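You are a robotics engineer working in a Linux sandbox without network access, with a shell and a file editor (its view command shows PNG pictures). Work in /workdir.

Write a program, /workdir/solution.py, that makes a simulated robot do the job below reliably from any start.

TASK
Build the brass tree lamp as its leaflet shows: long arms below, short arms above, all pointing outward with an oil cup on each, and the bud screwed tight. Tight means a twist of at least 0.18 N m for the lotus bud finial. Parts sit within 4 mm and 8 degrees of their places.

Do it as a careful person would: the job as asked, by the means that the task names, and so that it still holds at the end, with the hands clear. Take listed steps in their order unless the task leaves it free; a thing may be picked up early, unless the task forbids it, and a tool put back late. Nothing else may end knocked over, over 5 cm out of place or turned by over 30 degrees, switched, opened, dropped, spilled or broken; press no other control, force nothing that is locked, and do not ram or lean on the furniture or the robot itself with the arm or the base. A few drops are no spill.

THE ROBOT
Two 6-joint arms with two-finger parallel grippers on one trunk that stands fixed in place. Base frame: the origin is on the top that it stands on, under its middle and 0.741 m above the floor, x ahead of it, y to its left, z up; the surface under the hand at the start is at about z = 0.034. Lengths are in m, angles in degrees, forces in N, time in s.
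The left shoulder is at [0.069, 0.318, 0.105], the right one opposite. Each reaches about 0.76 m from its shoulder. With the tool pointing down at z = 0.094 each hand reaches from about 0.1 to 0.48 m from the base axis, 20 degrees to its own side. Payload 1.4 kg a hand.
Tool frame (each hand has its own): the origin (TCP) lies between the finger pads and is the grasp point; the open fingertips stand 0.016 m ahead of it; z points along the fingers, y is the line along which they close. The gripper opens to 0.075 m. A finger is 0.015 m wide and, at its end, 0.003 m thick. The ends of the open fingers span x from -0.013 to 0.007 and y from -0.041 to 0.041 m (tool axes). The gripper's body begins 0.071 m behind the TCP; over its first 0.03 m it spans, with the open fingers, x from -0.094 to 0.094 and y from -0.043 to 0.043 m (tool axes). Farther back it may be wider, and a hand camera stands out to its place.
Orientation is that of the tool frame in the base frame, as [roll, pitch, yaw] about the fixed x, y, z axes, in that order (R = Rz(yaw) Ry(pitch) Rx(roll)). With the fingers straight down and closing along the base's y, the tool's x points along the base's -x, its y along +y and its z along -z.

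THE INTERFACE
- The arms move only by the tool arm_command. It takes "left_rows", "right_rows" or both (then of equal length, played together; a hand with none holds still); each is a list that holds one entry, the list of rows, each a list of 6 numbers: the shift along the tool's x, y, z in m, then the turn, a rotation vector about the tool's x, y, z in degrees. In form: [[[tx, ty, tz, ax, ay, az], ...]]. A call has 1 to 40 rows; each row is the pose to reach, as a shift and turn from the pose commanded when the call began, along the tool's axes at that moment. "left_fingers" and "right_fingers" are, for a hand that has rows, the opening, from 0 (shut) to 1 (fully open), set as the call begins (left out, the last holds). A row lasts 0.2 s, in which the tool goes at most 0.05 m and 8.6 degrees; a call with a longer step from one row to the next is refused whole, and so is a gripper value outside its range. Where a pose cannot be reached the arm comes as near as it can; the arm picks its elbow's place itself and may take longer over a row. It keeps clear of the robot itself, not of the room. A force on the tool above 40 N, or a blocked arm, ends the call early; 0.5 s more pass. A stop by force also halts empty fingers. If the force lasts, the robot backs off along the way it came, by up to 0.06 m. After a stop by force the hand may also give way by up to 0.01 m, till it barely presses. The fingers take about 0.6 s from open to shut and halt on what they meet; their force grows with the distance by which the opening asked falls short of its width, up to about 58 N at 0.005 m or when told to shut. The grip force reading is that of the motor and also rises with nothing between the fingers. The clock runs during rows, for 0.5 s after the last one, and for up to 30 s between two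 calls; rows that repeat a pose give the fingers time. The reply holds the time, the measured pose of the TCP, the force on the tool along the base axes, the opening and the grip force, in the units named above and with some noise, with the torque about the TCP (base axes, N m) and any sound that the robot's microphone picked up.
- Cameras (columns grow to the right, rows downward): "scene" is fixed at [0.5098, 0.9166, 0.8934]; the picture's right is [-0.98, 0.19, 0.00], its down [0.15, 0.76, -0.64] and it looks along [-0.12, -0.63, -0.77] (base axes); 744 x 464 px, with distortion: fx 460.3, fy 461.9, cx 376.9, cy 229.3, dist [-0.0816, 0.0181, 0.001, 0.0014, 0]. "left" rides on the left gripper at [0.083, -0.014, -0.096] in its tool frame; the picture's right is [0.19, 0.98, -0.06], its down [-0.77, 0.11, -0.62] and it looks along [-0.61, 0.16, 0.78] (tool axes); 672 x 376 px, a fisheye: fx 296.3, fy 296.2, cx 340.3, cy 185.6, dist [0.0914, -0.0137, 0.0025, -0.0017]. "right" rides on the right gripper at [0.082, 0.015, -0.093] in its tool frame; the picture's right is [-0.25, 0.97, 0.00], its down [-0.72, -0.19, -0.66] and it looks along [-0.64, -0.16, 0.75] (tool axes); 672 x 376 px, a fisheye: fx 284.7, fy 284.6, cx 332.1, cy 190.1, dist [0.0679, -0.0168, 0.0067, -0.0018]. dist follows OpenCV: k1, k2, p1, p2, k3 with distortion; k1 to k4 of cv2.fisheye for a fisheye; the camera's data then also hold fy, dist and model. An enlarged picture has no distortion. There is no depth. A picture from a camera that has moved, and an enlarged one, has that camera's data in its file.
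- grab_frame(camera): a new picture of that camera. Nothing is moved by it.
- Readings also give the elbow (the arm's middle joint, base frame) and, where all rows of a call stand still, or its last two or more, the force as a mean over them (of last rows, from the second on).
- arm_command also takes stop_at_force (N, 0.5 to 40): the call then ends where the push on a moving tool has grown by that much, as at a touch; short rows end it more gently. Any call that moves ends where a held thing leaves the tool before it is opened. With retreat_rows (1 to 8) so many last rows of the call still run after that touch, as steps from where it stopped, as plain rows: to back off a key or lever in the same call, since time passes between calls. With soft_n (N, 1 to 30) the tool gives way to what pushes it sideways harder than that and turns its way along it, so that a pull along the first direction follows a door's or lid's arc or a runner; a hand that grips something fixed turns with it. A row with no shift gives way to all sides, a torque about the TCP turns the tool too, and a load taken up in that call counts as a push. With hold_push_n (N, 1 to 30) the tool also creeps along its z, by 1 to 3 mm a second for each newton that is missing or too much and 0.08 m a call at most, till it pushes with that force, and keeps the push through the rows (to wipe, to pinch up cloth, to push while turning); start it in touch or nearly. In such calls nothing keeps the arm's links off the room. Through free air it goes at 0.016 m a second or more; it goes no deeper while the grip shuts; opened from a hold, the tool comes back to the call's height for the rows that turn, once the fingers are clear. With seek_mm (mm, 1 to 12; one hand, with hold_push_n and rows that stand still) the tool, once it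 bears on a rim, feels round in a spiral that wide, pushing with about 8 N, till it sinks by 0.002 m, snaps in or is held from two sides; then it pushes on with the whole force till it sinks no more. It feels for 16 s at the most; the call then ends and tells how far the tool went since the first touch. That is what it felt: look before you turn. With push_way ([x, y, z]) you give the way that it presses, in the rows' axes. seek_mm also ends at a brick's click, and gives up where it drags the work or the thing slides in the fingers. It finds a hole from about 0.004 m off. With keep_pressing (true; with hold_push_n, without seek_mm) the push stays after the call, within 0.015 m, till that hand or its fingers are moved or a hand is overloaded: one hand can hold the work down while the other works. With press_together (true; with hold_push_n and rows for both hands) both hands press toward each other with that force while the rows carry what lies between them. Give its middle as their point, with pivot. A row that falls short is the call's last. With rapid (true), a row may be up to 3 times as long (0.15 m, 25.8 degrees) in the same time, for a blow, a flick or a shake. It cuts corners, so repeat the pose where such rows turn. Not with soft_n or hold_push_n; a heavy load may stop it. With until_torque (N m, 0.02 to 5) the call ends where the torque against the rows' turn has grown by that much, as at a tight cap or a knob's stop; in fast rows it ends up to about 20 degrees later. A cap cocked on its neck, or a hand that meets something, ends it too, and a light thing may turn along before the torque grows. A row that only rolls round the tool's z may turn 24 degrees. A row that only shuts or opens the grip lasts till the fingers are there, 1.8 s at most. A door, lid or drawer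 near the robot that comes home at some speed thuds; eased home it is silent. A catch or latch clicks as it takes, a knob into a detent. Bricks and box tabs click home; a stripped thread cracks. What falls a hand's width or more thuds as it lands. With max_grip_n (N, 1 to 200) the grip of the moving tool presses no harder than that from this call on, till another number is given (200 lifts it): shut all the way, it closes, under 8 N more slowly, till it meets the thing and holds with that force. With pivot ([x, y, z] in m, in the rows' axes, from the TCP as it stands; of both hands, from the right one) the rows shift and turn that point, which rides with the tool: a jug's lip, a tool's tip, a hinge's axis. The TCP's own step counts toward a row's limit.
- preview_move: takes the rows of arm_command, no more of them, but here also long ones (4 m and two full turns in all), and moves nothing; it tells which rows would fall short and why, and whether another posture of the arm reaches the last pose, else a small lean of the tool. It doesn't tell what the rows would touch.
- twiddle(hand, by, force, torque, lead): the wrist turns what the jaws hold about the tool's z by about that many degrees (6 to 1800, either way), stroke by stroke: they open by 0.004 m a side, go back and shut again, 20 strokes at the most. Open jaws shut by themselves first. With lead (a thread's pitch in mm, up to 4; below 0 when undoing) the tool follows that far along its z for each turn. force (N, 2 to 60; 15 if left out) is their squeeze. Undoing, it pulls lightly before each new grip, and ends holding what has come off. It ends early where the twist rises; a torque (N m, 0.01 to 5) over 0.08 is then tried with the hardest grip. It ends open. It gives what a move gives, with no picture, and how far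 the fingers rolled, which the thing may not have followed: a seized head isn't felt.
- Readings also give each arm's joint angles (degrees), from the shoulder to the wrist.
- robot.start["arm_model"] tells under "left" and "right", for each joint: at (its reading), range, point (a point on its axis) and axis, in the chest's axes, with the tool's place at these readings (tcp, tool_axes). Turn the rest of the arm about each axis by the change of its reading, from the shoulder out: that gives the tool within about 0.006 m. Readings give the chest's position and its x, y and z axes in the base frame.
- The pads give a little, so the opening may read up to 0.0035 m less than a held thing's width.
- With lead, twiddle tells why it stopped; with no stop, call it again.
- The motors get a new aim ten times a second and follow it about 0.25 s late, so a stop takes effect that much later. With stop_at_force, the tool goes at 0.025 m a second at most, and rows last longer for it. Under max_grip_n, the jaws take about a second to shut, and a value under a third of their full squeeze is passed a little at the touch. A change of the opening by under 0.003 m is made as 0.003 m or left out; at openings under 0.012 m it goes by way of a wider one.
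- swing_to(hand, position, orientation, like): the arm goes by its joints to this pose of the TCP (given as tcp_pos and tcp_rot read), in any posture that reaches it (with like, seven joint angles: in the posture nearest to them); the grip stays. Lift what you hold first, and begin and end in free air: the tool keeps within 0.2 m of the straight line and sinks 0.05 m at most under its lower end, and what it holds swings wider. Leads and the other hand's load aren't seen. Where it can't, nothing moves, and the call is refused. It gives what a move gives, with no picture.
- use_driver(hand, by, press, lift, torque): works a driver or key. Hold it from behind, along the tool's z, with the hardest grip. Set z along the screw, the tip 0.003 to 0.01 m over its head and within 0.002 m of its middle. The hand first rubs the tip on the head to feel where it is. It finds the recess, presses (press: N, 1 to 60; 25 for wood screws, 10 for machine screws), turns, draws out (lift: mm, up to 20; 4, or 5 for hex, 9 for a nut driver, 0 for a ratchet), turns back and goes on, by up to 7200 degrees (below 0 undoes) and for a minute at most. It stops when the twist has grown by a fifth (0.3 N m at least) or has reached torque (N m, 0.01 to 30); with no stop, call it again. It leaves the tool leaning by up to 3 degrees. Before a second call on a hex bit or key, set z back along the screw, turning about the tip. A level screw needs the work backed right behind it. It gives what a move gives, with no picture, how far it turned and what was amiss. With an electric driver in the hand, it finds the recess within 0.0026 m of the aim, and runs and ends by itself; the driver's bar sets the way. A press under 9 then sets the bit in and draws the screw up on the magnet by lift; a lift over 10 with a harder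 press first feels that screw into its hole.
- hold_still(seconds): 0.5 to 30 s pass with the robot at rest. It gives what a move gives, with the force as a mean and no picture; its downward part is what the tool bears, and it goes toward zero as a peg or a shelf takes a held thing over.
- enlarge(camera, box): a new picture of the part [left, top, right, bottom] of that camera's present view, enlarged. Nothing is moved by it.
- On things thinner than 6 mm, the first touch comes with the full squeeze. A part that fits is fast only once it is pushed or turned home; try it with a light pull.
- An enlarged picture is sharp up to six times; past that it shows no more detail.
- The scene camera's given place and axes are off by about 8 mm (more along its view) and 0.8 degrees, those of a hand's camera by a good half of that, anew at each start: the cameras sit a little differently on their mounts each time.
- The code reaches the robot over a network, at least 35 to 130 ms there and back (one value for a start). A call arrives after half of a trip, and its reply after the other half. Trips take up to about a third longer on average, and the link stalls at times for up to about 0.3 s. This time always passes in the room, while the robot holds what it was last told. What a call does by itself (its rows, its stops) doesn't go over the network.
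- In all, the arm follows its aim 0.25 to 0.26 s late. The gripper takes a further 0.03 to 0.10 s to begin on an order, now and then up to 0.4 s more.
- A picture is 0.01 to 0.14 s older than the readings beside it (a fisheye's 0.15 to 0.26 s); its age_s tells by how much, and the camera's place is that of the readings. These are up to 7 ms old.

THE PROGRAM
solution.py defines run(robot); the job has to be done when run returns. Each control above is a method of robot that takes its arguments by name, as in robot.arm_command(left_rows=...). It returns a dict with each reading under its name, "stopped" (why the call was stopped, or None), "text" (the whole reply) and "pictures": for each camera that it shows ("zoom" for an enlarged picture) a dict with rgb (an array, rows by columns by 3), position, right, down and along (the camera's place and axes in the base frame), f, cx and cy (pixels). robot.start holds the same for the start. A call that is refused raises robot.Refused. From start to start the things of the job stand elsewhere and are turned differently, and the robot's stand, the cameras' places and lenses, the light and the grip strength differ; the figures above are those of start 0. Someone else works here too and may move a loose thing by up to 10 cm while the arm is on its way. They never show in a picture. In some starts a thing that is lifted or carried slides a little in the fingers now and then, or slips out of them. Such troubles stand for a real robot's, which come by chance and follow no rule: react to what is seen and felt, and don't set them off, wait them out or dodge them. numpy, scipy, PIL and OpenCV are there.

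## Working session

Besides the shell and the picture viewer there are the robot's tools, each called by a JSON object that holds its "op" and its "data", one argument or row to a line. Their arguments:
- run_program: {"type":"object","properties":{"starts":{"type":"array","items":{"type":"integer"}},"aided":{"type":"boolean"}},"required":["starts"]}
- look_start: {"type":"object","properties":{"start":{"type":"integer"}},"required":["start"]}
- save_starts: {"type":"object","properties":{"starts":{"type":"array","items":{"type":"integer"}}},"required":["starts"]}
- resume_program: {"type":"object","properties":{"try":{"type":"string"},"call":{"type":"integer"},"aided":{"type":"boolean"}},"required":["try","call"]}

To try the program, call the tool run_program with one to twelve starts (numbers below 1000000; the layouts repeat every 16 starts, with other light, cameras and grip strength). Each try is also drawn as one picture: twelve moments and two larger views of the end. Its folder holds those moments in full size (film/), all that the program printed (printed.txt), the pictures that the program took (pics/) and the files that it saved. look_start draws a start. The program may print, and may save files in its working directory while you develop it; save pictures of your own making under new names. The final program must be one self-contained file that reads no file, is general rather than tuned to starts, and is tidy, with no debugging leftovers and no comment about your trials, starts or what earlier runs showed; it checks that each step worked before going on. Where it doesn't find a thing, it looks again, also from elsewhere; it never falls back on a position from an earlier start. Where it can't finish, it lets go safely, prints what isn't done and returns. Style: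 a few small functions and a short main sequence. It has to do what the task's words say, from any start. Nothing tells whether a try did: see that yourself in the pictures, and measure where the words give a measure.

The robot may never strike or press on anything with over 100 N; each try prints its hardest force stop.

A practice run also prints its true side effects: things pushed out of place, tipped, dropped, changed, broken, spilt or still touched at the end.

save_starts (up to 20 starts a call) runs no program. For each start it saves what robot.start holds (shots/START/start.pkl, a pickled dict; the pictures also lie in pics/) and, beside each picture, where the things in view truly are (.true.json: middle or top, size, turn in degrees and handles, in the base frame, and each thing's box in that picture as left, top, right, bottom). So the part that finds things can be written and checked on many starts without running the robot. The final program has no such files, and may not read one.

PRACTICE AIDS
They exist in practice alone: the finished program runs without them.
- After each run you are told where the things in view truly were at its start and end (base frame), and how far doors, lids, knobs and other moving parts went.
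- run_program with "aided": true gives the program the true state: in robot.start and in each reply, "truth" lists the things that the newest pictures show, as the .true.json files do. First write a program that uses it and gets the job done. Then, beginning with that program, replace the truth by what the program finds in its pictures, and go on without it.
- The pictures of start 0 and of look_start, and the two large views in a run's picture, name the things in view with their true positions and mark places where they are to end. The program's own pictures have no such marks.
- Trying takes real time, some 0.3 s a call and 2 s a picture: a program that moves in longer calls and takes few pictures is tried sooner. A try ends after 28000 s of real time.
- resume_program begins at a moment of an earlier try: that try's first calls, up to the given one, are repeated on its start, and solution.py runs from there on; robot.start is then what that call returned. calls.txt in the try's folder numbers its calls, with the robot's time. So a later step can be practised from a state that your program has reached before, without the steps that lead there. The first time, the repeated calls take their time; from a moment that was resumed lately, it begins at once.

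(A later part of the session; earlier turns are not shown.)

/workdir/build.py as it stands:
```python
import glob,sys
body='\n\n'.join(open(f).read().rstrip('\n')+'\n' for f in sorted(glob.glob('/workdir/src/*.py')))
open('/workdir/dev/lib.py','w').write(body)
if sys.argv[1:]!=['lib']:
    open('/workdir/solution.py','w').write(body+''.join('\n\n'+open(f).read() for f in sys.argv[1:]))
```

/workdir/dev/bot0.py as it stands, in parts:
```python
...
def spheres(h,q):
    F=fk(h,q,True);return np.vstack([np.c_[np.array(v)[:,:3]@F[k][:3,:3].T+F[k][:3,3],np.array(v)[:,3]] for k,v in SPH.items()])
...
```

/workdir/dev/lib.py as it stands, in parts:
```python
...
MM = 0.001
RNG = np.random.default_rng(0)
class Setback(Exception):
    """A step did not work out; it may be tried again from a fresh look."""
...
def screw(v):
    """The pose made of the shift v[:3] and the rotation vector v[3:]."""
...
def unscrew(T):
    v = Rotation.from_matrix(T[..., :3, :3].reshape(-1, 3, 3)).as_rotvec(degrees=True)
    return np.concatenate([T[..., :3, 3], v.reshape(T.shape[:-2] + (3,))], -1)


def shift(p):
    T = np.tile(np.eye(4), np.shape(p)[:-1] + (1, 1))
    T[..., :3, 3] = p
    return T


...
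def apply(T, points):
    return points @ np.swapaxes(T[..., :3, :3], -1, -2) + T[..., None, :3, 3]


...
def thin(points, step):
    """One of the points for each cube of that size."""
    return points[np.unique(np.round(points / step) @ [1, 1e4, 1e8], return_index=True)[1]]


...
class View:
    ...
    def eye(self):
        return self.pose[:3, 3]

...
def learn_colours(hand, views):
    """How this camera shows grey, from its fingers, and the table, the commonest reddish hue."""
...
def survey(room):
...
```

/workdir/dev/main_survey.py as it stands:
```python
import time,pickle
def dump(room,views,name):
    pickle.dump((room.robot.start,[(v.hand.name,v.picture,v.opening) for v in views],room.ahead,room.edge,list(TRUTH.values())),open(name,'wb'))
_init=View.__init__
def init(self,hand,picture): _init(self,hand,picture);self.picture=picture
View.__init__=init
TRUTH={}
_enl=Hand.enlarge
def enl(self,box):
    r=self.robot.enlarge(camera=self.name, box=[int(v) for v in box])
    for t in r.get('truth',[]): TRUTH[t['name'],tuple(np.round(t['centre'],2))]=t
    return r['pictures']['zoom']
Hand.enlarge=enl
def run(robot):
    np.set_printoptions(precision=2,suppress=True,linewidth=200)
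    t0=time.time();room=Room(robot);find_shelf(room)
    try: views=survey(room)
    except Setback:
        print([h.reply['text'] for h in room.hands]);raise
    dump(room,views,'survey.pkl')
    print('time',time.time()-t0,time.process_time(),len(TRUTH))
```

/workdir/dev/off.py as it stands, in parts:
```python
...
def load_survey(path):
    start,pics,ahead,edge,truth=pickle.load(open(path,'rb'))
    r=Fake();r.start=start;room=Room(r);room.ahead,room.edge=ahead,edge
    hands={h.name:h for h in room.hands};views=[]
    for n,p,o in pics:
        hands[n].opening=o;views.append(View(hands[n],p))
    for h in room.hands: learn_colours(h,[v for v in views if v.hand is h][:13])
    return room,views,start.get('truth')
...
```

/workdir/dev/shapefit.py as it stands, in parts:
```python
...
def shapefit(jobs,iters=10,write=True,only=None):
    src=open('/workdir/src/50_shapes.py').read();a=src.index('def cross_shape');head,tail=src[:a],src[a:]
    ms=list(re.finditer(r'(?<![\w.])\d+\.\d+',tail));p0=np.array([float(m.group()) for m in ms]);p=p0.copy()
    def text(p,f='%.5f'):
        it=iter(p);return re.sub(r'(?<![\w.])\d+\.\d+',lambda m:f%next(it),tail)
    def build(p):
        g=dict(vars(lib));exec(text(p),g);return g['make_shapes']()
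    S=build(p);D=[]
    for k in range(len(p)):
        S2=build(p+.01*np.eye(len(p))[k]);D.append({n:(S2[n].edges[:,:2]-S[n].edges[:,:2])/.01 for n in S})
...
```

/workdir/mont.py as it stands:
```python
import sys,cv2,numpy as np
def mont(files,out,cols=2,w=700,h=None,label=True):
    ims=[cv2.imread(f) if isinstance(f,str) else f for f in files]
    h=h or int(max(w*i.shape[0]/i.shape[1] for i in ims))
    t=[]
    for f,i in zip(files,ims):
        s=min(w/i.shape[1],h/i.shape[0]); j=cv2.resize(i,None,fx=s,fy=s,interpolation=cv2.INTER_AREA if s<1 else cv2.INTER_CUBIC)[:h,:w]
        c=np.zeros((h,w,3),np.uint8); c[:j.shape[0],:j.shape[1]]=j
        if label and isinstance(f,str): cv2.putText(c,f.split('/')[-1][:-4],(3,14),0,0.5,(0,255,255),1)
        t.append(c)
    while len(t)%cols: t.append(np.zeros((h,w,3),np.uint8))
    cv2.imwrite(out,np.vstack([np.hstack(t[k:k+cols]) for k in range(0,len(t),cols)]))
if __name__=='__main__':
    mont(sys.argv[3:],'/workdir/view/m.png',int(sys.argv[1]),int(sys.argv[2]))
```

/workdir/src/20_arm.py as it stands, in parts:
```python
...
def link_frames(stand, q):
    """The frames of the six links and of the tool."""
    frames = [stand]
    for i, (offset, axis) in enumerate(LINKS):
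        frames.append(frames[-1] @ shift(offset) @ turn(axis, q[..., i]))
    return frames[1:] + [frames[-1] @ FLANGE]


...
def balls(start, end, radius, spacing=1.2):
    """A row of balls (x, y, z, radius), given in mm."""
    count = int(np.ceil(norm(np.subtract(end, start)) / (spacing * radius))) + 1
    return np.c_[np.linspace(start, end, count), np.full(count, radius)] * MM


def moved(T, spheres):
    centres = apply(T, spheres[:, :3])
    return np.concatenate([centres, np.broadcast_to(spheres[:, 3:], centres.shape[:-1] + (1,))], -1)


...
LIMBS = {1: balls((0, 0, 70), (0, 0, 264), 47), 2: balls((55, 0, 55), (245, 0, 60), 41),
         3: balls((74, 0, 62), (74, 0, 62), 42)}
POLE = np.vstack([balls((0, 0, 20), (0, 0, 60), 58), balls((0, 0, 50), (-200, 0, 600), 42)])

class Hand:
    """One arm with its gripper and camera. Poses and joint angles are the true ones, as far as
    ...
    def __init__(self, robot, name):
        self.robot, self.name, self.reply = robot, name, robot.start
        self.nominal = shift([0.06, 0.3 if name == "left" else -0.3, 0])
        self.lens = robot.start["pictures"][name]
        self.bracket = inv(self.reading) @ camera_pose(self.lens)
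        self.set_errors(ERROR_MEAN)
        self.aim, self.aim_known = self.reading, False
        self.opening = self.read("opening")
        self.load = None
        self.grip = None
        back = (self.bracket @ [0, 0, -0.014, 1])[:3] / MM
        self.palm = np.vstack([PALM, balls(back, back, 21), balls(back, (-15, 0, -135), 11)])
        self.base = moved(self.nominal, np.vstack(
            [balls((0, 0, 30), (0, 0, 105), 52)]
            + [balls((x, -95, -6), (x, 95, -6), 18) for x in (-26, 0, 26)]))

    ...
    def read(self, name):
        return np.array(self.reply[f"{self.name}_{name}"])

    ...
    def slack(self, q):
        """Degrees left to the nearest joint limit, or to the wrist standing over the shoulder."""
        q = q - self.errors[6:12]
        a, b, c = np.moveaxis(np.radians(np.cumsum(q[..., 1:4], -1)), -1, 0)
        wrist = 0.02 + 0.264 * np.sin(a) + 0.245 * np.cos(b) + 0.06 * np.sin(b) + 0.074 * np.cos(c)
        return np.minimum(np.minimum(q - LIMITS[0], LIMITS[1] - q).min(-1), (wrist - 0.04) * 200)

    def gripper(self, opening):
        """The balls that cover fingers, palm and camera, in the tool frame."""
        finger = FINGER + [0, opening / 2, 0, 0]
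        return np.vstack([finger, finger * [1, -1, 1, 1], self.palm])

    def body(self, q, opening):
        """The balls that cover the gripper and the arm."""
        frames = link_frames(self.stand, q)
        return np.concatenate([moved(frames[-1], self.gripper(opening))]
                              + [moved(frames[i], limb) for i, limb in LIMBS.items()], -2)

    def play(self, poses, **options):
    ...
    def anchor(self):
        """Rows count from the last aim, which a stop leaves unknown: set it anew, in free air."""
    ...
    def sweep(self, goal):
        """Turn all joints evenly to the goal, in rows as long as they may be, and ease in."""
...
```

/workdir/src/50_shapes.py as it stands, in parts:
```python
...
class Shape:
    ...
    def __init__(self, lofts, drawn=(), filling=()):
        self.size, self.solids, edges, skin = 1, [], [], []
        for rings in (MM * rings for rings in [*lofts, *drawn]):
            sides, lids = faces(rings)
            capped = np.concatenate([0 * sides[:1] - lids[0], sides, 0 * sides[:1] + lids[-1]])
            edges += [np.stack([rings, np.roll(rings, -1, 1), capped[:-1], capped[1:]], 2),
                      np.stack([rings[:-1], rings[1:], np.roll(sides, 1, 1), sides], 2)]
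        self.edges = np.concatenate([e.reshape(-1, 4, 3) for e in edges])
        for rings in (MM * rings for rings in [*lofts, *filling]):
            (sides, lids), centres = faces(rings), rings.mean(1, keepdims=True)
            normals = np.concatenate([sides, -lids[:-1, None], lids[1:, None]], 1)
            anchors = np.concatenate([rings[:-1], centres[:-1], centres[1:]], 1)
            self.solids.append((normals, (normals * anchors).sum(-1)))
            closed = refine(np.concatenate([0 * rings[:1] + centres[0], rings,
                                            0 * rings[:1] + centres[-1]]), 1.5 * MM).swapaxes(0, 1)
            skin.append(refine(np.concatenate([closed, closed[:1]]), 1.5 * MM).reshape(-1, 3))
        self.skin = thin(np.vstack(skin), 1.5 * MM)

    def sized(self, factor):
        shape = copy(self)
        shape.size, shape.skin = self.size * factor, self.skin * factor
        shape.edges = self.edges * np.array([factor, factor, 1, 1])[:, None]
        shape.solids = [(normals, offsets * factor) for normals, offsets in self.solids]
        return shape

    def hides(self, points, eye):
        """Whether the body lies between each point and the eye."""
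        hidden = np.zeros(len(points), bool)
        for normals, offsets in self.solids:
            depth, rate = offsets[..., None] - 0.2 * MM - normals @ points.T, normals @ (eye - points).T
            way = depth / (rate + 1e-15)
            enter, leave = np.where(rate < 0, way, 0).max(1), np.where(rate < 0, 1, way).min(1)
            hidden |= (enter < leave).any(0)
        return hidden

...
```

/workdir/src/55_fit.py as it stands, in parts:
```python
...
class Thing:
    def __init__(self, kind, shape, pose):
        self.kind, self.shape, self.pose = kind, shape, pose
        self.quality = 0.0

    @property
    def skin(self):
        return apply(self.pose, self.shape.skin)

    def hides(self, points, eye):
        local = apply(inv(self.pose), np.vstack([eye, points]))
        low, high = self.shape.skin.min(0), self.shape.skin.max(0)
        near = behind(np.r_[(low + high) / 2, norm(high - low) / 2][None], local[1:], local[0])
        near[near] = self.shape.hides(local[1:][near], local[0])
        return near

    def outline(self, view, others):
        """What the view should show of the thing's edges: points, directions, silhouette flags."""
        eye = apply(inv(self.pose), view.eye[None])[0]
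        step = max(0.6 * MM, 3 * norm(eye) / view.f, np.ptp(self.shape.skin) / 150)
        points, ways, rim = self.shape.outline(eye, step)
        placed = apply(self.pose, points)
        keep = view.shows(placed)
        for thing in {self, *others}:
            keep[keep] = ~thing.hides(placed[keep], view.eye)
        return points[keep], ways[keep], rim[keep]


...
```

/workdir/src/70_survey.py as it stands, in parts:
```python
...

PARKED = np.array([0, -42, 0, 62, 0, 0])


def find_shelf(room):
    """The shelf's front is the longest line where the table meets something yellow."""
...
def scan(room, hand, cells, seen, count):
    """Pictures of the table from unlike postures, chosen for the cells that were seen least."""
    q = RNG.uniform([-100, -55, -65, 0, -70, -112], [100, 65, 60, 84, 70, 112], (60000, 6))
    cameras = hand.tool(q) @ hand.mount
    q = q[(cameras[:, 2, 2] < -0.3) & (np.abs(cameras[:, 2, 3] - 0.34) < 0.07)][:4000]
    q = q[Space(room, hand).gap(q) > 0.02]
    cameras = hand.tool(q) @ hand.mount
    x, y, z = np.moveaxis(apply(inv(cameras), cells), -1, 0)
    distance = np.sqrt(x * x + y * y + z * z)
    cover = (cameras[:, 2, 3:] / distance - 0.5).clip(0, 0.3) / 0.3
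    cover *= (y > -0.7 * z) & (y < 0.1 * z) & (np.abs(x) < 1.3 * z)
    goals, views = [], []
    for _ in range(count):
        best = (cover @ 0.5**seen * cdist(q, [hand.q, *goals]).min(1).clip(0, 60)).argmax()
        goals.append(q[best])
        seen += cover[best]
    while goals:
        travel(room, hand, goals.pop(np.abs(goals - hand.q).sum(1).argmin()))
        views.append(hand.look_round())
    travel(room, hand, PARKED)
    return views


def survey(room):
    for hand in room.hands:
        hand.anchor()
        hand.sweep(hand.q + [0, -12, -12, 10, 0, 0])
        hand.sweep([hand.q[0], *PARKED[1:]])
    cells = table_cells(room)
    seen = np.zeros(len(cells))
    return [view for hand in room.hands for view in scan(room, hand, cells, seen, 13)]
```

View /workdir/view/m.png

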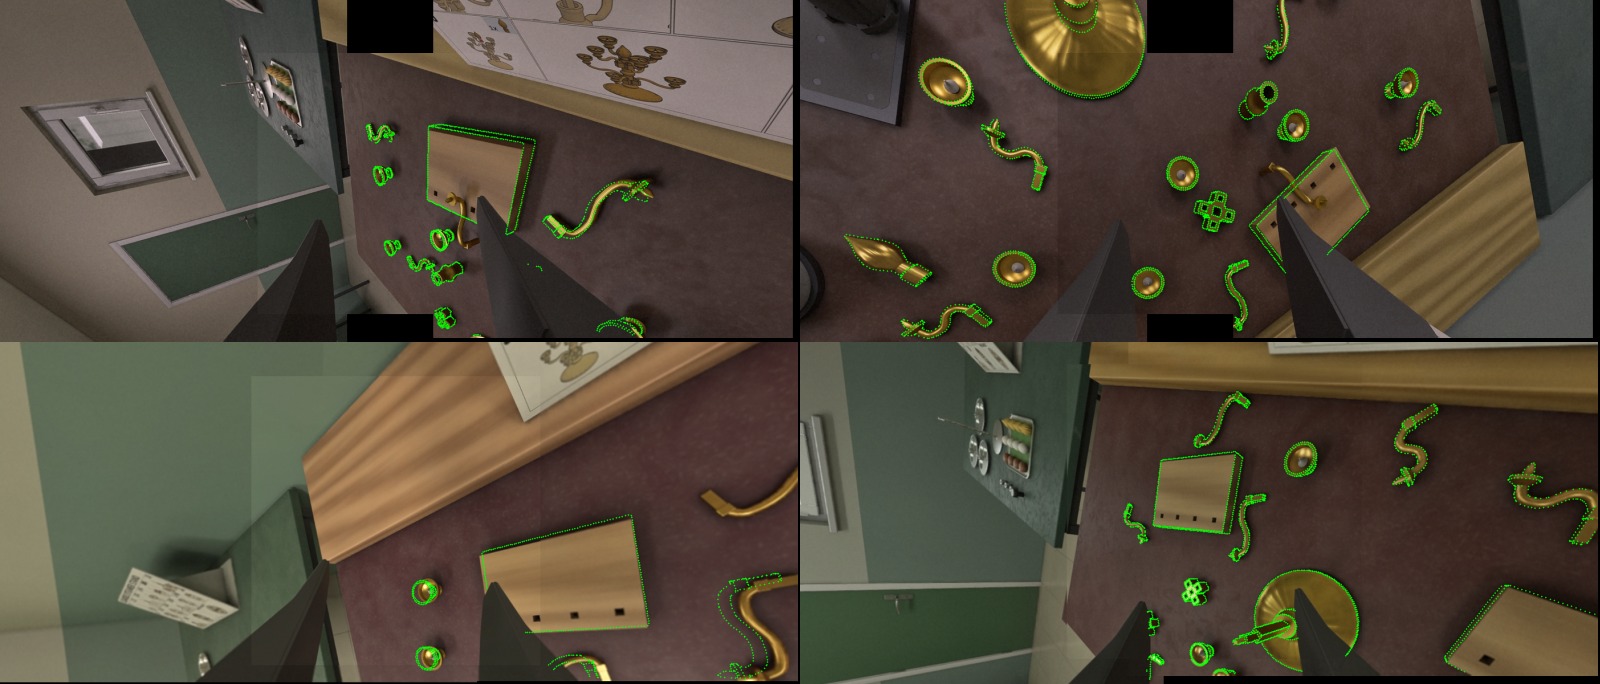

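```bash
cd /workdir && cat > src/60_room.py <<'E'
# ---------------------------------------------------------------- the room, and ways through it

SHELF_TOP, LEAFLET_FOOT, LEAFLET_LEAN, WALL = 0.038, 0.025, np.radians(30), 0.225
OVER_ALL, OVER_PARTS = 0.21, 0.07
PARKED = np.array([0, -42, 0, 62, 0, 0])


class Room:
    """What is known of the table, the shelf with the leaflet behind it, the things and the hands."""

    def __init__(self, robot):
        self.robot = robot
        self.hands = [Hand(robot, "left"), Hand(robot, "right")]
        self.height, self.cruise, self.size = 0.0, OVER_ALL, 1.0
        self.ahead, self.edge = X, np.inf
        self.things, self.lamp = [], []

    def other(self, hand):
        return self.hands[hand is self.hands[0]]

    def shelf_gap(self, points):
        """Distance to the shelf, to the leaflet's plane and to the wall."""
        past, up = points @ self.ahead - self.edge, points[..., 2] - self.height - SHELF_TOP
        leaflet = up * np.sin(LEAFLET_LEAN) - (past - LEAFLET_FOOT) * np.cos(LEAFLET_LEAN)
        return np.minimum(np.maximum(-past, np.minimum(up, leaflet)), WALL - past)


def ball_gaps(spheres, others):
    """The distance from each of the spheres to the nearest of the others."""
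    gaps = cdist(spheres[..., :3].reshape(-1, 3), others[:, :3]) - others[:, 3]
    return gaps.min(1).reshape(spheres.shape[:-1]) - spheres[..., 3]


class Space:
    """The room as one arm meets it: above a floor, without some things, perhaps without the
    other arm."""

    def __init__(self, room, hand, floor=0, without=(), alone=False):
        self.room, self.hand, self.floor, other = room, hand, room.height + floor, room.other(hand)
        self.robot = np.vstack([hand.base, other.base, POLE] + ([] if alone else [other.bulk()]))
        loads = [h.load for h in room.hands]
        cloud = np.vstack([-Z] + [t.cloud for t in room.things if t not in (*without, *loads)])
        self.things = cKDTree(cloud, balanced_tree=False)

    def clearance(self, spheres):
        """The least distance from each set of spheres to anything, as far as it is under 30 mm."""
        centres, radii = spheres[..., :3], spheres[..., 3]
        gaps = np.minimum(centres[..., 2] - self.floor, self.room.shelf_gap(centres))
        for some, bound in ((radii < 0.015, 0.045), (radii >= 0.015, 0.08)):
            far = self.things.query(centres[some], distance_upper_bound=bound)[0]
            gaps[some] = np.minimum(gaps[some], far)
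        return np.minimum(gaps - radii, ball_gaps(spheres, self.robot)).min(-1).clip(None, 0.03)

    def gap(self, q, opening=None, load=None):
        """The same for the arm at each set of joint angles; its load is given as spheres."""
        hand = self.hand
        if opening is None:
            opening, load = hand.opening, hand.carried()
        gaps, able = np.full(q.shape[:-1], -1.0), hand.slack(q) > 0
        if able.any():
            body = hand.body(q[able], opening, load)
            upper = link_frames(hand.stand, q[able])[1]
            own = ball_gaps(moved(inv(upper), body[:, :-sum(map(len, LIMBS.values()))]), LIMBS[1])
            gaps[able] = np.minimum(self.clearance(body), own.min(-1) - 0.01)
        return gaps

    def route(self, goal):
        """Joint angles to pass on the way to the goal: the shortest free way in a random net."""
        ends = np.array([self.hand.q, goal])
        tight = self.gap(ends).clip(-0.1) - MM

        def free(q):
            return self.gap(q) > (tight + 0.7 * MM * cdist(q, ends)).min(1).clip(None, 0.015)

        def line(a, b):
            return np.linspace(a, b, int(np.abs(a - b).max() / 1.5) + 3)[1:-1]

        if free(line(*ends)).all():
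            return [goal]
        raised = [ends * [1, k, k, k, k, 1] + (1 - k) * PARKED for k in (0.7, 0.35, 0)]
        nodes = np.vstack([ends, *raised])
        nodes = np.vstack([*raised] + [RNG.normal(q, s, (25, 6)) for q in nodes for s in (8, 25)])
        nodes = np.vstack([ends, nodes[free(nodes)]])
        lengths, checked = cdist(*[nodes * [1, 1, 1, 0.7, 0.5, 0.3]] * 2) + 20, set()
        for _ in range(1500):
            before, path = dijkstra(lengths, indices=1, return_predecessors=True)[1], [0]
            while before[path[-1]] >= 0:
                path.append(before[path[-1]])
            if len(path) == 1:
                break
            for i, j in set(zip(path, path[1:])) - checked:
                q = line(nodes[i], nodes[j])
                if not (free(q[::7]).all() and free(q).all()):
                    lengths[i, j] = lengths[j, i] = 0
                    break
                checked.add((i, j))
            else:
                return nodes[path[1:]]
        raise Setback(f"the {self.hand.name} arm finds no free way")


def travel(room, hand, goal):
    hand.anchor()
    for q in Space(room, hand, room.cruise).route(goal):
        if not hand.sweep(q):
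            raise Setback(f"the {hand.name} arm was stopped on its way")
E
python3 - <<'E'
import re
p='/workdir/src/20_arm.py';s=open(p).read()
s=s.replace('''def moved(T, spheres):
    centres = apply(T, spheres[:, :3])
    return np.concatenate([centres, np.broadcast_to(spheres[:, 3:], centres.shape[:-1] + (1,))], -1)''','''def moved(T, spheres):
    centres = apply(T, spheres[..., :3])
    return np.concatenate([centres, np.broadcast_to(spheres[..., 3:], centres.shape[:-1] + (1,))], -1)''')
s=s.replace('''POLE = np.vstack([balls((0, 0, 20), (0, 0, 60), 58), balls((0, 0, 50), (-200, 0, 600), 42)])''','''POLE = np.vstack([balls((0, 0, 10), (0, 0, 60), 66), balls((0, 0, 50), (-200, 0, 600), 58)])''')
s=s.replace("[balls((0, 0, 30), (0, 0, 105), 52)]","[balls((0, 0, 30), (0, 0, 105), 66)]")
s=s.replace('''    def body(self, q, opening):
        """The balls that cover the gripper and the arm."""
        frames = link_frames(self.stand, q)
        return np.concatenate([moved(frames[-1], self.gripper(opening))]
                              + [moved(frames[i], limb) for i, limb in LIMBS.items()], -2)
''','''    def carried(self):
        """The balls that cover what it holds, in the tool frame."""
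        return self.load and moved(inv(self.grip), self.load.shape.balls)

    def body(self, q, opening, load=None):
        """The balls that cover the gripper, a load and the arm."""
        frames = link_frames(self.stand, q)
        front = self.gripper(opening) if load is None else np.vstack([self.gripper(opening), load])
        return np.concatenate([moved(frames[-1], front)]
                              + [moved(frames[i], limb) for i, limb in LIMBS.items()], -2)

    def bulk(self, q=None):
        """What the other arm has to keep out of: only fingers and load may be approached closely."""
        body = self.body(self.q if q is None else q, self.opening, self.carried())
        body[..., 3] += 0.02 * (body[..., 3] > 0.015)
        return body.reshape(-1, 4)
''')
open(p,'w').write(s)
p='/workdir/src/50_shapes.py';s=open(p).read()
s=s.replace('''        self.skin = thin(np.vstack(skin), 1.5 * MM)
''','''        self.skin = thin(np.vstack(skin), 1.5 * MM)
        self.cloud = thin(self.skin, 2 * MM if np.ptp(self.skin) < 0.15 else 3 * MM)
        self.balls = np.insert(thin(self.skin, 9 * MM), 3, 2 * MM, axis=1)
''')
s=s.replace('''        shape.size, shape.skin = self.size * factor, self.skin * factor
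''','''        for name in ("size", "skin", "cloud", "balls"):
            setattr(shape, name, getattr(self, name) * factor)
''')
open(p,'w').write(s)
p='/workdir/src/55_fit.py';s=open(p).read()
s=s.replace('''    def hides(self, points, eye):
        local''','''    @property
    def cloud(self):
        return apply(self.pose, self.shape.cloud)

    def hides(self, points, eye):
        local''')
open(p,'w').write(s)
p='/workdir/src/70_survey.py';s=open(p).read()
s=s.replace('''PARKED = np.array([0, -42, 0, 62, 0, 0])


''','')
s=s.replace('''    q = q[Space(room, hand).gap(q) > 0.02]''','''    q = q[Space(room, hand, room.cruise).gap(q) > 0.02]''').replace("[:4000]","[:2500]")
s=s.replace('''    return [view for hand in room.hands for view in scan(room, hand, cells, seen, 13)]''','''    views = []
    for hand in room.hands:
        views += scan(room, hand, cells, seen, 13)
        learn_colours(hand, views[-13:])
    return views''')
open(p,'w').write(s)
E
python3 build.py dev/main_survey.py
```

```text
(no output)
```

{"op": "run_program", "data": {
  "starts": [18,24,25,26,27,29,30,31],
  "aided": true
}}

```text
start 18: the program did not end by itself; ended at 10 s after 7 calls; force stops 0; side effects: none; picture: runs/014_start18/film.png
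truly, at the start (base frame, m): lamp foot middle [0.367, 0.165, 0.081], turned 154.0 degrees; large cross middle [0.414, 0.357, 0.002], turned -107.0 degrees; long lamp arm middle [0.748, 0.378, -0.002], turned 165.0 degrees; oil cup middle [0.564, 0.579, 0.006], turned -90.0 degrees; long lamp arm middle [0.253, 0.416, -0.002], turned -170.0 degrees; oil cup middle [0.38, 0.523, 0.006], turned 87.0 degrees; oil cup middle [0.523, 0.365, 0.006], turned -96.0 degrees; long lamp arm middle [0.476, 0.229, -0.002], turned 38.0 degrees; oil cup middle [0.142, 0.234, 0.006], turned 69.0 degrees; small cross middle [0.293, 0.305, 0.002], turned 55.0 degrees; short lamp arm middle [0.544, 0.009, -0.001], turned 147.0 degrees; oil cup middle [0.114, 0.098, 0.006], turned -27.0 degrees; short lamp arm middle [0.505, 0.125, -0.001], turned -39.0 degrees; oil cup middle [0.073, -0.14, 0.006], turned 115.0 degrees; short lamp arm middle [0.359, -0.186, -0.001], turned 169.0 degrees; oil cup middle [0.297, -0.218, 0.006], turned -74.0 degrees
truly, at the end (base frame, m): lamp foot middle [0.367, 0.165, 0.081], turned 154.0 degrees; large cross middle [0.414, 0.357, 0.002], turned -107.0 degrees; long lamp arm middle [0.748, 0.378, -0.002], turned 165.0 degrees; oil cup middle [0.564, 0.579, 0.006], turned -90.0 degrees; long lamp arm middle [0.253, 0.416, -0.002], turned -170.0 degrees; oil cup middle [0.38, 0.523, 0.006], turned 87.0 degrees; long lamp arm middle [0.57, 0.509, -0.002], turned 76.0 degrees; oil cup middle [0.523, 0.365, 0.006], turned -96.0 degrees; long lamp arm middle [0.476, 0.229, -0.002], turned 38.0 degrees; oil cup middle [0.142, 0.234, 0.006], turned 69.0 degrees; small cross middle [0.293, 0.305, 0.002], turned 55.0 degrees; short lamp arm middle [0.544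, 0.009, -0.001], turned 147.0 degrees; oil cup middle [0.114, 0.098, 0.006], turned -27.0 degrees; short lamp arm middle [0.505, 0.125, -0.001], turned -39.0 degrees; oil cup middle [0.073, -0.14, 0.006], turned 115.0 degrees; short lamp arm middle [0.359, -0.186, -0.001], turned 169.0 degrees

start 24: the program crashed; ended at 9 s after 7 calls; force stops 0; side effects: none; picture: runs/014_start24/film.png
truly, at the start (base frame, m): lamp foot middle [0.378, 0.232, 0.084], turned -116.0 degrees; large cross middle [0.48, 0.348, 0.002], turned 120.0 degrees; long lamp arm middle [0.817, 0.341, -0.001], turned -128.0 degrees; oil cup middle [0.187, 0.162, 0.007], turned 45.0 degrees; long lamp arm middle [0.643, 0.351, 0.026], turned -36.0 degrees; oil cup middle [0.42, 0.635, 0.007], turned 148.0 degrees; long lamp arm middle [0.45, 0.436, -0.001], turned -8.0 degrees; oil cup middle [0.595, 0.558, 0.007], turned 4.0 degrees; long lamp arm middle [0.605, 0.202, -0.001], turned 158.0 degrees; oil cup middle [0.661, 0.53, 0.007], turned 120.0 degrees; small cross middle [0.52, 0.156, 0.002], turned 75.0 degrees; short lamp arm middle [0.168, -0.163, -0.001], turned 144.0 degrees; oil cup middle [0.461, 0.104, 0.007], turned 81.0 degrees; short lamp arm middle [0.354, -0.148, -0.001], turned -89.0 degrees; oil cup middle [0.226, 0.243, 0.007], turned -168.0 degrees; short lamp arm middle [0.176, -0.042, -0.001], turned 125.0 degrees
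truly, at the end (base frame, m): lamp foot middle [0.378, 0.232, 0.084], turned -116.0 degrees; large cross middle [0.48, 0.348, 0.002], turned 120.0 degrees; long lamp arm middle [0.817, 0.341, -0.001], turned -128.0 degrees; oil cup middle [0.187, 0.162, 0.007], turned 45.0 degrees; long lamp arm middle [0.643, 0.351, 0.026], turned -36.0 degrees; oil cup middle [0.42, 0.635, 0.007], turned 148.0 degrees; long lamp arm middle [0.45, 0.436, -0.001], turned -8.0 degrees; oil cup middle [0.595, 0.558, 0.007], turned 4.0 degrees; long lamp arm middle [0.605, 0.202, -0.001], turned 158.0 degrees; oil cup middle [0.661, 0.53, 0.007], turned 120.0 degrees; small cross middle [0.52, 0.156, 0.002], turned 75.0 degrees; short lamp arm middle [0.168, -0.163, -0.001], turned 144.0 degrees; oil cup middle [0.461, 0.104, 0.007], turned 81.0 degrees; short lamp arm middle [0.354, -0.148, -0.001], turned -89.0 degrees; oil cup middle [0.226, 0.243, 0.007], turned -168.0 degrees; short lamp arm middle [0.176, -0.042, -0.001], turned 125.0 degrees
Traceback (most recent call last):
  File "solution.py", line 1115, in run
    try: views=survey(room)
               ~~~~~~^^^^^^
  File "solution.py", line 1094, in survey
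    views += scan(room, hand, cells, seen, 13)
             ~~~~^^^^^^^^^^^^^^^^^^^^^^^^^^^^^
  File "solution.py", line 1075, in scan
    best = (cover @ 0.5**seen * cdist(q, [hand.q, *goals]).min(1).clip(0, 60)).argmax()
ValueError: attempt to get argmax of an empty sequence

start 25: the program did not end by itself; ended at 9 s after 7 calls; force stops 0; side effects: none; picture: runs/014_start25/film.png
truly, at the start (base frame, m): lamp foot middle [0.38, 0.18, 0.08], turned -124.0 degrees; large cross middle [0.37, 0.352, 0.003], turned -83.0 degrees; long lamp arm middle [0.594, 0.393, 0.0], turned 16.0 degrees; oil cup middle [0.549, 0.105, 0.008], turned -135.0 degrees; long lamp arm middle [0.445, 0.52, 0.0], turned 162.0 degrees; oil cup middle [0.32, 0.41, 0.008], turned -20.0 degrees; long lamp arm middle [0.748, 0.326, 0.0], turned -54.0 degrees; oil cup middle [0.615, 0.529, 0.008], turned 43.0 degrees; long lamp arm middle [0.673, 0.182, 0.0], turned -169.0 degrees; oil cup middle [0.438, 0.275, 0.008], turned 124.0 degrees; small cross middle [0.27, 0.092, 0.003], turned -173.0 degrees; short lamp arm middle [0.096, -0.157, 0.001], turned -6.0 degrees; oil cup middle [0.284, 0.277, 0.008], turned 62.0 degrees; short lamp arm middle [0.463, -0.042, 0.001], turned -16.0 degrees; oil cup middle [0.051, 0.143, 0.008], turned -137.0 degrees; short lamp arm middle [0.34, -0.121, 0.001], turned 40.0 degrees
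truly, at the end (base frame, m): lamp foot middle [0.38, 0.18, 0.08], turned -124.0 degrees; large cross middle [0.37, 0.352, 0.003], turned -83.0 degrees; long lamp arm middle [0.594, 0.393, 0.0], turned 16.0 degrees; oil cup middle [0.549, 0.105, 0.008], turned -135.0 degrees; long lamp arm middle [0.445, 0.52, 0.0], turned 162.0 degrees; oil cup middle [0.32, 0.41, 0.008], turned -20.0 degrees; long lamp arm middle [0.748, 0.326, 0.0], turned -54.0 degrees; oil cup middle [0.615, 0.529, 0.008], turned 43.0 degrees; long lamp arm middle [0.673, 0.182, 0.0], turned -169.0 degrees; oil cup middle [0.438, 0.275, 0.008], turned 124.0 degrees; small cross middle [0.27, 0.092, 0.003], turned -173.0 degrees; short lamp arm middle [0.096, -0.157, 0.001], turned -6.0 degrees; oil cup middle [0.284, 0.277, 0.008], turned 62.0 degrees; short lamp arm middle [0.463, -0.042, 0.001], turned -16.0 degrees; oil cup middle [0.051, 0.143, 0.008], turned -137.0 degrees; short lamp arm middle [0.34, -0.121, 0.001], turned 40.0 degrees

start 26: the program did not end by itself; ended at 10 s after 7 calls; force stops 0; side effects: none; picture: runs/014_start26/film.png
truly, at the start (base frame, m): lamp foot middle [0.411, -0.083, 0.085], turned 39.0 degrees; large cross middle [0.532, -0.149, 0.003], turned -84.0 degrees; long lamp arm middle [0.188, 0.267, -0.001], turned -48.0 degrees; oil cup middle [-0.002, -0.111, 0.008], turned 41.0 degrees; long lamp arm middle [0.365, 0.234, -0.001], turned -63.0 degrees; oil cup middle [0.243, -0.018, 0.008], turned -128.0 degrees; long lamp arm middle [0.163, -0.177, -0.001], turned -173.0 degrees; oil cup middle [0.097, 0.025, 0.008], turned -125.0 degrees; long lamp arm middle [0.48, 0.084, -0.001], turned -20.0 degrees; oil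 cup middle [0.171, 0.03, 0.008], turned 140.0 degrees; small cross middle [0.285, -0.322, 0.003], turned -118.0 degrees; short lamp arm middle [0.227, -0.262, -0.001], turned 62.0 degrees; oil cup middle [0.353, -0.286, 0.008], turned -109.0 degrees; short lamp arm middle [0.682, -0.249, -0.001], turned 169.0 degrees; short lamp arm middle [0.435, -0.331, -0.001], turned 48.0 degrees; oil cup middle [0.045, 0.137, 0.008], turned -48.0 degrees
truly, at the end (base frame, m): lamp foot middle [0.411, -0.083, 0.085], turned 39.0 degrees; large cross middle [0.532, -0.149, 0.003], turned -84.0 degrees; long lamp arm middle [0.188, 0.267, -0.001], turned -48.0 degrees; oil cup middle [-0.002, -0.111, 0.008], turned 41.0 degrees; long lamp arm middle [0.365, 0.234, -0.001], turned -63.0 degrees; oil cup middle [0.243, -0.018, 0.008], turned -128.0 degrees; long lamp arm middle [0.163, -0.177, -0.001], turned -173.0 degrees; oil cup middle [0.097, 0.025, 0.008], turned -125.0 degrees; long lamp arm middle [0.48, 0.084, -0.001], turned -20.0 degrees; oil cup middle [0.171, 0.03, 0.008], turned 140.0 degrees; small cross middle [0.285, -0.322, 0.003], turned -118.0 degrees; short lamp arm middle [0.227, -0.262, -0.001], turned 62.0 degrees; oil cup middle [0.353, -0.286, 0.008], turned -109.0 degrees; short lamp arm middle [0.682, -0.249, -0.001], turned 169.0 degrees; oil cup middle [0.593, -0.511, 0.008], turned 94.0 degrees; short lamp arm middle [0.435, -0.331, -0.001], turned 48.0 degrees

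start 27: the program crashed; ended at 10 s after 7 calls; force stops 0; side effects: none; picture: runs/014_start27/film.png
truly, at the start (base frame, m): lamp foot middle [0.362, 0.18, 0.083], turned -122.0 degrees; large cross middle [0.651, 0.536, 0.002], turned -57.0 degrees; long lamp arm middle [0.624, 0.344, 0.022], turned 17.0 degrees; oil cup middle [0.579, 0.431, 0.007], turned -113.0 degrees; long lamp arm middle [0.611, 0.096, -0.002], turned 72.0 degrees; oil cup middle [0.504, 0.253, 0.007], turned -25.0 degrees; long lamp arm middle [0.503, 0.122, -0.002], turned -137.0 degrees; oil cup middle [0.472, 0.328, 0.007], turned -164.0 degrees; long lamp arm middle [0.543, 0.537, -0.002], turned 26.0 degrees; oil cup middle [0.162, 0.184, 0.007], turned -149.0 degrees; small cross middle [0.296, 0.369, 0.002], turned 114.0 degrees; short lamp arm middle [0.066, -0.113, -0.001], turned -4.0 degrees; oil cup middle [0.142, 0.102, 0.007], turned -156.0 degrees; short lamp arm middle [0.31, -0.138, -0.001], turned -41.0 degrees; oil cup middle [0.491, 0.017, 0.007], turned 90.0 degrees; short lamp arm middle [0.186, -0.024, -0.001], turned -131.0 degrees
truly, at the end (base frame, m): lamp foot middle [0.362, 0.18, 0.083], turned -122.0 degrees; large cross middle [0.651, 0.536, 0.002], turned -57.0 degrees; long lamp arm middle [0.624, 0.344, 0.022], turned 17.0 degrees; oil cup middle [0.579, 0.431, 0.007], turned -113.0 degrees; long lamp arm middle [0.611, 0.096, -0.002], turned 72.0 degrees; oil cup middle [0.504, 0.253, 0.007], turned -25.0 degrees; long lamp arm middle [0.503, 0.122, -0.002], turned -137.0 degrees; oil cup middle [0.472, 0.328, 0.007], turned -164.0 degrees; long lamp arm middle [0.543, 0.537, -0.002], turned 26.0 degrees; oil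 cup middle [0.162, 0.184, 0.007], turned -149.0 degrees; small cross middle [0.296, 0.369, 0.002], turned 114.0 degrees; short lamp arm middle [0.066, -0.113, -0.001], turned -4.0 degrees; oil cup middle [0.142, 0.102, 0.007], turned -156.0 degrees; short lamp arm middle [0.31, -0.138, -0.001], turned -41.0 degrees; oil cup middle [0.491, 0.017, 0.007], turned 90.0 degrees; short lamp arm middle [0.186, -0.024, -0.001], turned -131.0 degrees
Traceback (most recent call last):
  File "solution.py", line 1115, in run
    try: views=survey(room)
               ~~~~~~^^^^^^
  File "solution.py", line 1094, in survey
    views += scan(room, hand, cells, seen, 13)
             ~~~~^^^^^^^^^^^^^^^^^^^^^^^^^^^^^
  File "solution.py", line 1075, in scan
    best = (cover @ 0.5**seen * cdist(q, [hand.q, *goals]).min(1).clip(0, 60)).argmax()
ValueError: attempt to get argmax of an empty sequence

start 29: the program crashed; ended at 10 s after 7 calls; force stops 0; side effects: none; picture: runs/014_start29/film.png
truly, at the start (base frame, m): lamp foot middle [0.385, 0.166, 0.086], turned -130.0 degrees; large cross middle [0.732, 0.472, 0.004], turned 21.0 degrees; long lamp arm middle [0.562, 0.44, 0.001], turned -22.0 degrees; oil cup middle [0.412, 0.428, 0.009], turned -88.0 degrees; long lamp arm middle [0.516, 0.133, 0.001], turned -41.0 degrees; oil cup middle [0.149, 0.229, 0.009], turned -153.0 degrees; long lamp arm middle [0.373, 0.383, 0.001], turned 6.0 degrees; oil cup middle [0.615, 0.063, 0.009], turned -104.0 degrees; long lamp arm middle [0.559, 0.236, 0.001], turned 87.0 degrees; oil cup middle [0.464, 0.554, 0.009], turned -12.0 degrees; small cross middle [0.578, 0.548, 0.004], turned -149.0 degrees; short lamp arm middle [0.389, -0.143, 0.001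], turned -178.0 degrees; oil cup middle [0.478, 0.053, 0.009], turned -91.0 degrees; short lamp arm middle [0.269, -0.219, 0.001], turned -133.0 degrees; oil cup middle [0.116, 0.177, 0.009], turned -161.0 degrees; short lamp arm middle [0.431, 0.007, 0.001], turned -42.0 degrees
truly, at the end (base frame, m): lamp foot middle [0.385, 0.166, 0.086], turned -130.0 degrees; large cross middle [0.732, 0.472, 0.004], turned 21.0 degrees; long lamp arm middle [0.562, 0.44, 0.001], turned -22.0 degrees; oil cup middle [0.412, 0.428, 0.009], turned -88.0 degrees; long lamp arm middle [0.516, 0.133, 0.001], turned -41.0 degrees; oil cup middle [0.149, 0.229, 0.009], turned -153.0 degrees; long lamp arm middle [0.373, 0.383, 0.001], turned 6.0 degrees; oil cup middle [0.615, 0.063, 0.009], turned -104.0 degrees; long lamp arm middle [0.559, 0.236, 0.001], turned 87.0 degrees; oil cup middle [0.464, 0.554, 0.009], turned -12.0 degrees; small cross middle [0.578, 0.548, 0.004], turned -149.0 degrees; short lamp arm middle [0.389, -0.143, 0.001], turned -178.0 degrees; oil cup middle [0.478, 0.053, 0.009], turned -91.0 degrees; short lamp arm middle [0.269, -0.219, 0.001], turned -133.0 degrees; oil cup middle [0.116, 0.177, 0.009], turned -161.0 degrees; short lamp arm middle [0.431, 0.007, 0.001], turned -42.0 degrees
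Traceback (most recent call last):
  File "solution.py", line 1115, in run
    try: views=survey(room)
               ~~~~~~^^^^^^
  File "solution.py", line 1094, in survey
    views += scan(room, hand, cells, seen, 13)
             ~~~~^^^^^^^^^^^^^^^^^^^^^^^^^^^^^
  File "solution.py", line 1075, in scan
    best = (cover @ 0.5**seen * cdist(q, [hand.q, *goals]).min(1).clip(0, 60)).argmax()
ValueError: attempt to get argmax of an empty sequence

start 30: the program did not end by itself; ended at 9 s after 7 calls; force stops 0; side effects: none; picture: runs/014_start30/film.png
truly, at the start (base frame, m): lamp foot middle [0.396, 0.252, 0.086], turned 103.0 degrees; large cross middle [0.15, 0.358, 0.002], turned -168.0 degrees; long lamp arm middle [0.454, 0.407, 0.023], turned 175.0 degrees; oil cup middle [0.298, 0.441, 0.007], turned 139.0 degrees; long lamp arm middle [0.488, 0.651, -0.002], turned 26.0 degrees; oil cup middle [0.176, 0.457, 0.007], turned -118.0 degrees; long lamp arm middle [0.254, 0.642, -0.002], turned -172.0 degrees; oil cup middle [0.319, 0.522, 0.007], turned 55.0 degrees; long lamp arm middle [0.563, 0.503, -0.002], turned -85.0 degrees; oil cup middle [0.374, 0.124, 0.007], turned 26.0 degrees; small cross middle [0.242, 0.364, 0.002], turned 25.0 degrees; short lamp arm middle [0.122, -0.078, -0.002], turned 26.0 degrees; oil cup middle [0.262, 0.082, 0.007], turned -14.0 degrees; short lamp arm middle [0.256, -0.212, -0.002], turned -11.0 degrees; oil cup middle [0.045, 0.147, 0.007], turned -67.0 degrees; short lamp arm middle [0.524, 0.229, -0.002], turned 105.0 degrees
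truly, at the end (base frame, m): lamp foot middle [0.396, 0.252, 0.086], turned 103.0 degrees; large cross middle [0.15, 0.358, 0.002], turned -168.0 degrees; long lamp arm middle [0.454, 0.407, 0.023], turned 175.0 degrees; oil cup middle [0.298, 0.441, 0.007], turned 139.0 degrees; long lamp arm middle [0.488, 0.651, -0.002], turned 26.0 degrees; oil cup middle [0.176, 0.457, 0.007], turned -118.0 degrees; long lamp arm middle [0.254, 0.642, -0.002], turned -172.0 degrees; oil cup middle [0.319, 0.522, 0.007], turned 55.0 degrees; long lamp arm middle [0.563, 0.503, -0.002], turned -85.0 degrees; oil cup middle [0.374, 0.124, 0.007], turned 26.0 degrees; small cross middle [0.242, 0.364, 0.002], turned 25.0 degrees; short lamp arm middle [0.122, -0.078, -0.002], turned 26.0 degrees; oil cup middle [0.262, 0.082, 0.007], turned -14.0 degrees; short lamp arm middle [0.256, -0.212, -0.002], turned -11.0 degrees; oil cup middle [0.045, 0.147, 0.007], turned -67.0 degrees; short lamp arm middle [0.524, 0.229, -0.002], turned 105.0 degrees

start 31: the program crashed; ended at 10 s after 7 calls; force stops 0; side effects: none; picture: runs/014_start31/film.png
truly, at the start (base frame, m): lamp foot middle [0.411, 0.203, 0.094], turned -132.0 degrees; large cross middle [0.306, 0.426, 0.008], turned 66.0 degrees; long lamp arm middle [0.708, 0.552, 0.005], turned -49.0 degrees; oil cup middle [0.518, 0.02, 0.013], turned -113.0 degrees; long lamp arm middle [0.627, 0.131, 0.005], turned -37.0 degrees; oil cup middle [0.506, 0.336, 0.013], turned -162.0 degrees; long lamp arm middle [0.641, 0.304, 0.03], turned 18.0 degrees; oil cup middle [0.379, 0.329, 0.013], turned 163.0 degrees; long lamp arm middle [0.298, 0.182, 0.005], turned -43.0 degrees; oil cup middle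 [0.54, 0.479, 0.013], turned -110.0 degrees; small cross middle [0.439, -0.059, 0.008], turned 150.0 degrees; short lamp arm middle [0.196, 0.086, 0.005], turned 97.0 degrees; oil cup middle [0.285, 0.072, 0.013], turned -41.0 degrees; short lamp arm middle [0.184, -0.129, 0.005], turned 128.0 degrees; oil cup middle [0.436, 0.048, 0.013], turned 10.0 degrees; short lamp arm middle [0.278, 0.245, 0.005], turned 150.0 degrees
truly, at the end (base frame, m): lamp foot middle [0.411, 0.203, 0.094], turned -132.0 degrees; large cross middle [0.306, 0.426, 0.008], turned 66.0 degrees; long lamp arm middle [0.708, 0.552, 0.005], turned -49.0 degrees; oil cup middle [0.518, 0.02, 0.013], turned -113.0 degrees; long lamp arm middle [0.627, 0.131, 0.005], turned -37.0 degrees; oil cup middle [0.506, 0.336, 0.013], turned -162.0 degrees; long lamp arm middle [0.641, 0.304, 0.03], turned 18.0 degrees; oil cup middle [0.379, 0.329, 0.013], turned 163.0 degrees; long lamp arm middle [0.298, 0.182, 0.005], turned -43.0 degrees; oil cup middle [0.54, 0.479, 0.013], turned -110.0 degrees; small cross middle [0.439, -0.059, 0.008], turned 150.0 degrees; short lamp arm middle [0.196, 0.086, 0.005], turned 97.0 degrees; oil cup middle [0.285, 0.072, 0.013], turned -41.0 degrees; short lamp arm middle [0.184, -0.129, 0.005], turned 128.0 degrees; oil cup middle [0.436, 0.048, 0.013], turned 10.0 degrees; short lamp arm middle [0.278, 0.245, 0.005], turned 150.0 degrees
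Traceback (most recent call last):
  File "solution.py", line 1115, in run
    try: views=survey(room)
               ~~~~~~^^^^^^
  File "solution.py", line 1094, in survey
    views += scan(room, hand, cells, seen, 13)
             ~~~~^^^^^^^^^^^^^^^^^^^^^^^^^^^^^
  File "solution.py", line 1075, in scan
    best = (cover @ 0.5**seen * cdist(q, [hand.q, *goals]).min(1).clip(0, 60)).argmax()
ValueError: attempt to get argmax of an empty sequence
```

```bash
cd /workdir && python3 - <<'E'
p='/workdir/src/60_room.py';s=open(p).read()
a=s.index('def ball_gaps');b=s.index('    def route(')
s=s[:a]+'''def ball_gap(spheres, others):
    """The least distance from each set of spheres to any of the others."""
    flat = spheres.reshape(-1, 4)
    gaps = [(cdist(some[:, :3], others[:, :3]) - others[:, 3]).min(1) - some[:, 3]
            for some in np.array_split(flat, len(flat) // 1000 + 1)]
    return np.concatenate(gaps).reshape(spheres.shape[:-1]).min(-1)


class Space:
    """The room as one arm meets it: above a floor, without some things, perhaps without the
    other arm."""

    def __init__(self, room, hand, floor=0, without=(), alone=False):
        self.room, self.hand, self.floor, other = room, hand, room.height + floor, room.other(hand)
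        self.robot = np.vstack([other.base, POLE] + ([] if alone else [other.bulk()]))
        loads = [h.load for h in room.hands]
        cloud = np.vstack([-Z] + [t.cloud for t in room.things if t not in (*without, *loads)])
        self.things = cKDTree(cloud, 32, balanced_tree=False)

    def clearance(self, spheres):
        """The least distance from each set of spheres to things, shelf and robot, up to 30 mm."""
        centres, radii = spheres[..., :3], spheres[..., 3]
        gaps = self.room.shelf_gap(centres)
        for some, bound in ((radii < 0.015, 0.045), (radii >= 0.015, 0.08)):
            far = self.things.query(centres[some], distance_upper_bound=bound)[0]
            gaps[some] = np.minimum(gaps[some], far)
        return np.minimum((gaps - radii).min(-1), ball_gap(spheres, self.robot)).clip(None, 0.03)

    def gap(self, q, opening=None, load=None):
        """The same for the arm at each set of joint angles, also to the floor and to itself."""
        hand = self.hand
        if opening is None:
            opening, load = hand.opening, hand.carried()
        gaps, able = np.full(q.shape[:-1], -1.0), hand.slack(q) > 0
        if able.any():
            body = hand.body(q[able], opening, load)
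            front = body[:, :-sum(map(len, LIMBS.values()))]
            beside = moved(inv(link_frames(hand.stand, q[able])[1]), front)
            gaps[able] = np.min([self.clearance(body), (front[..., 2] - front[..., 3]).min(1) - self.floor,
                                 ball_gap(front, hand.base), ball_gap(beside, LIMBS[1]) - 0.01], 0)
        return gaps

'''+s[b:]
open(p,'w').write(s)
E
cat > dev/mock.py <<'E'
from off import *
class Mock:
    """kinematic stand-in: reaches every row exactly"""
    def __init__(s,start):
        s.start=start;s.state=dict(start,stopped=None,text='');s.rows=0;s.calls=0
    def T(s,n):
        T=shift(np.array(s.state[n+'_tcp_pos'],float));T[:3,:3]=Rotation.from_euler('xyz',s.state[n+'_tcp_rot'],degrees=True).as_matrix();return T
    def arm_command(s,**k):
        s.calls+=1
        for n in ('left','right'):
            if n+'_rows' in k:
                R=screw(k[n+'_rows'][0]);s.rows+=len(R);assert len(R)<=40
                st=unscrew(inv(np.concatenate([np.eye(4)[None],R[:-1]]))@R);m=3 if k.get('rapid') else 1
                assert norm(st[:,:3],axis=1).max()<.05*m and norm(st[:,3:],axis=1).max()<8.6*m,st
                T=s.T(n)@R[-1];s.state=dict(s.state,**{n+'_tcp_pos':T[:3,3],n+'_tcp_rot':Rotation.from_matrix(T[:3,:3]).as_euler('xyz',degrees=True)})
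                if n+'_fingers' in k: s.state[n+'_opening']=k[n+'_fingers']*.075
        return s.state
    def swing_to(s,**k): return s.state
    def hold_still(s,**k): return s.state
def mocked(room):
    room.robot=Mock(room.robot.start)
    for h in room.hands: h.robot=room.robot
    return room
E
python3 build.py dev/main_survey.py; cd dev; cat > a.py <<'E'
from mock import *
Hand.look_round=lambda h:None;lib.learn_colours=lambda *a:None
for f in (16,17,19,20,21,23):
    room,views,_=load_survey(f'../runs/013_start{f}/survey.pkl');mocked(room);t=time.time();survey(room);print(f,time.time()-t,room.robot.rows,room.robot.calls)
E
/usr/bin/time -v python3 a.py 2>&1 | grep -v "^\s" | tail -20 || python3 a.py
```

```text
bash: line 220: /usr/bin/time: No such file or directory
```

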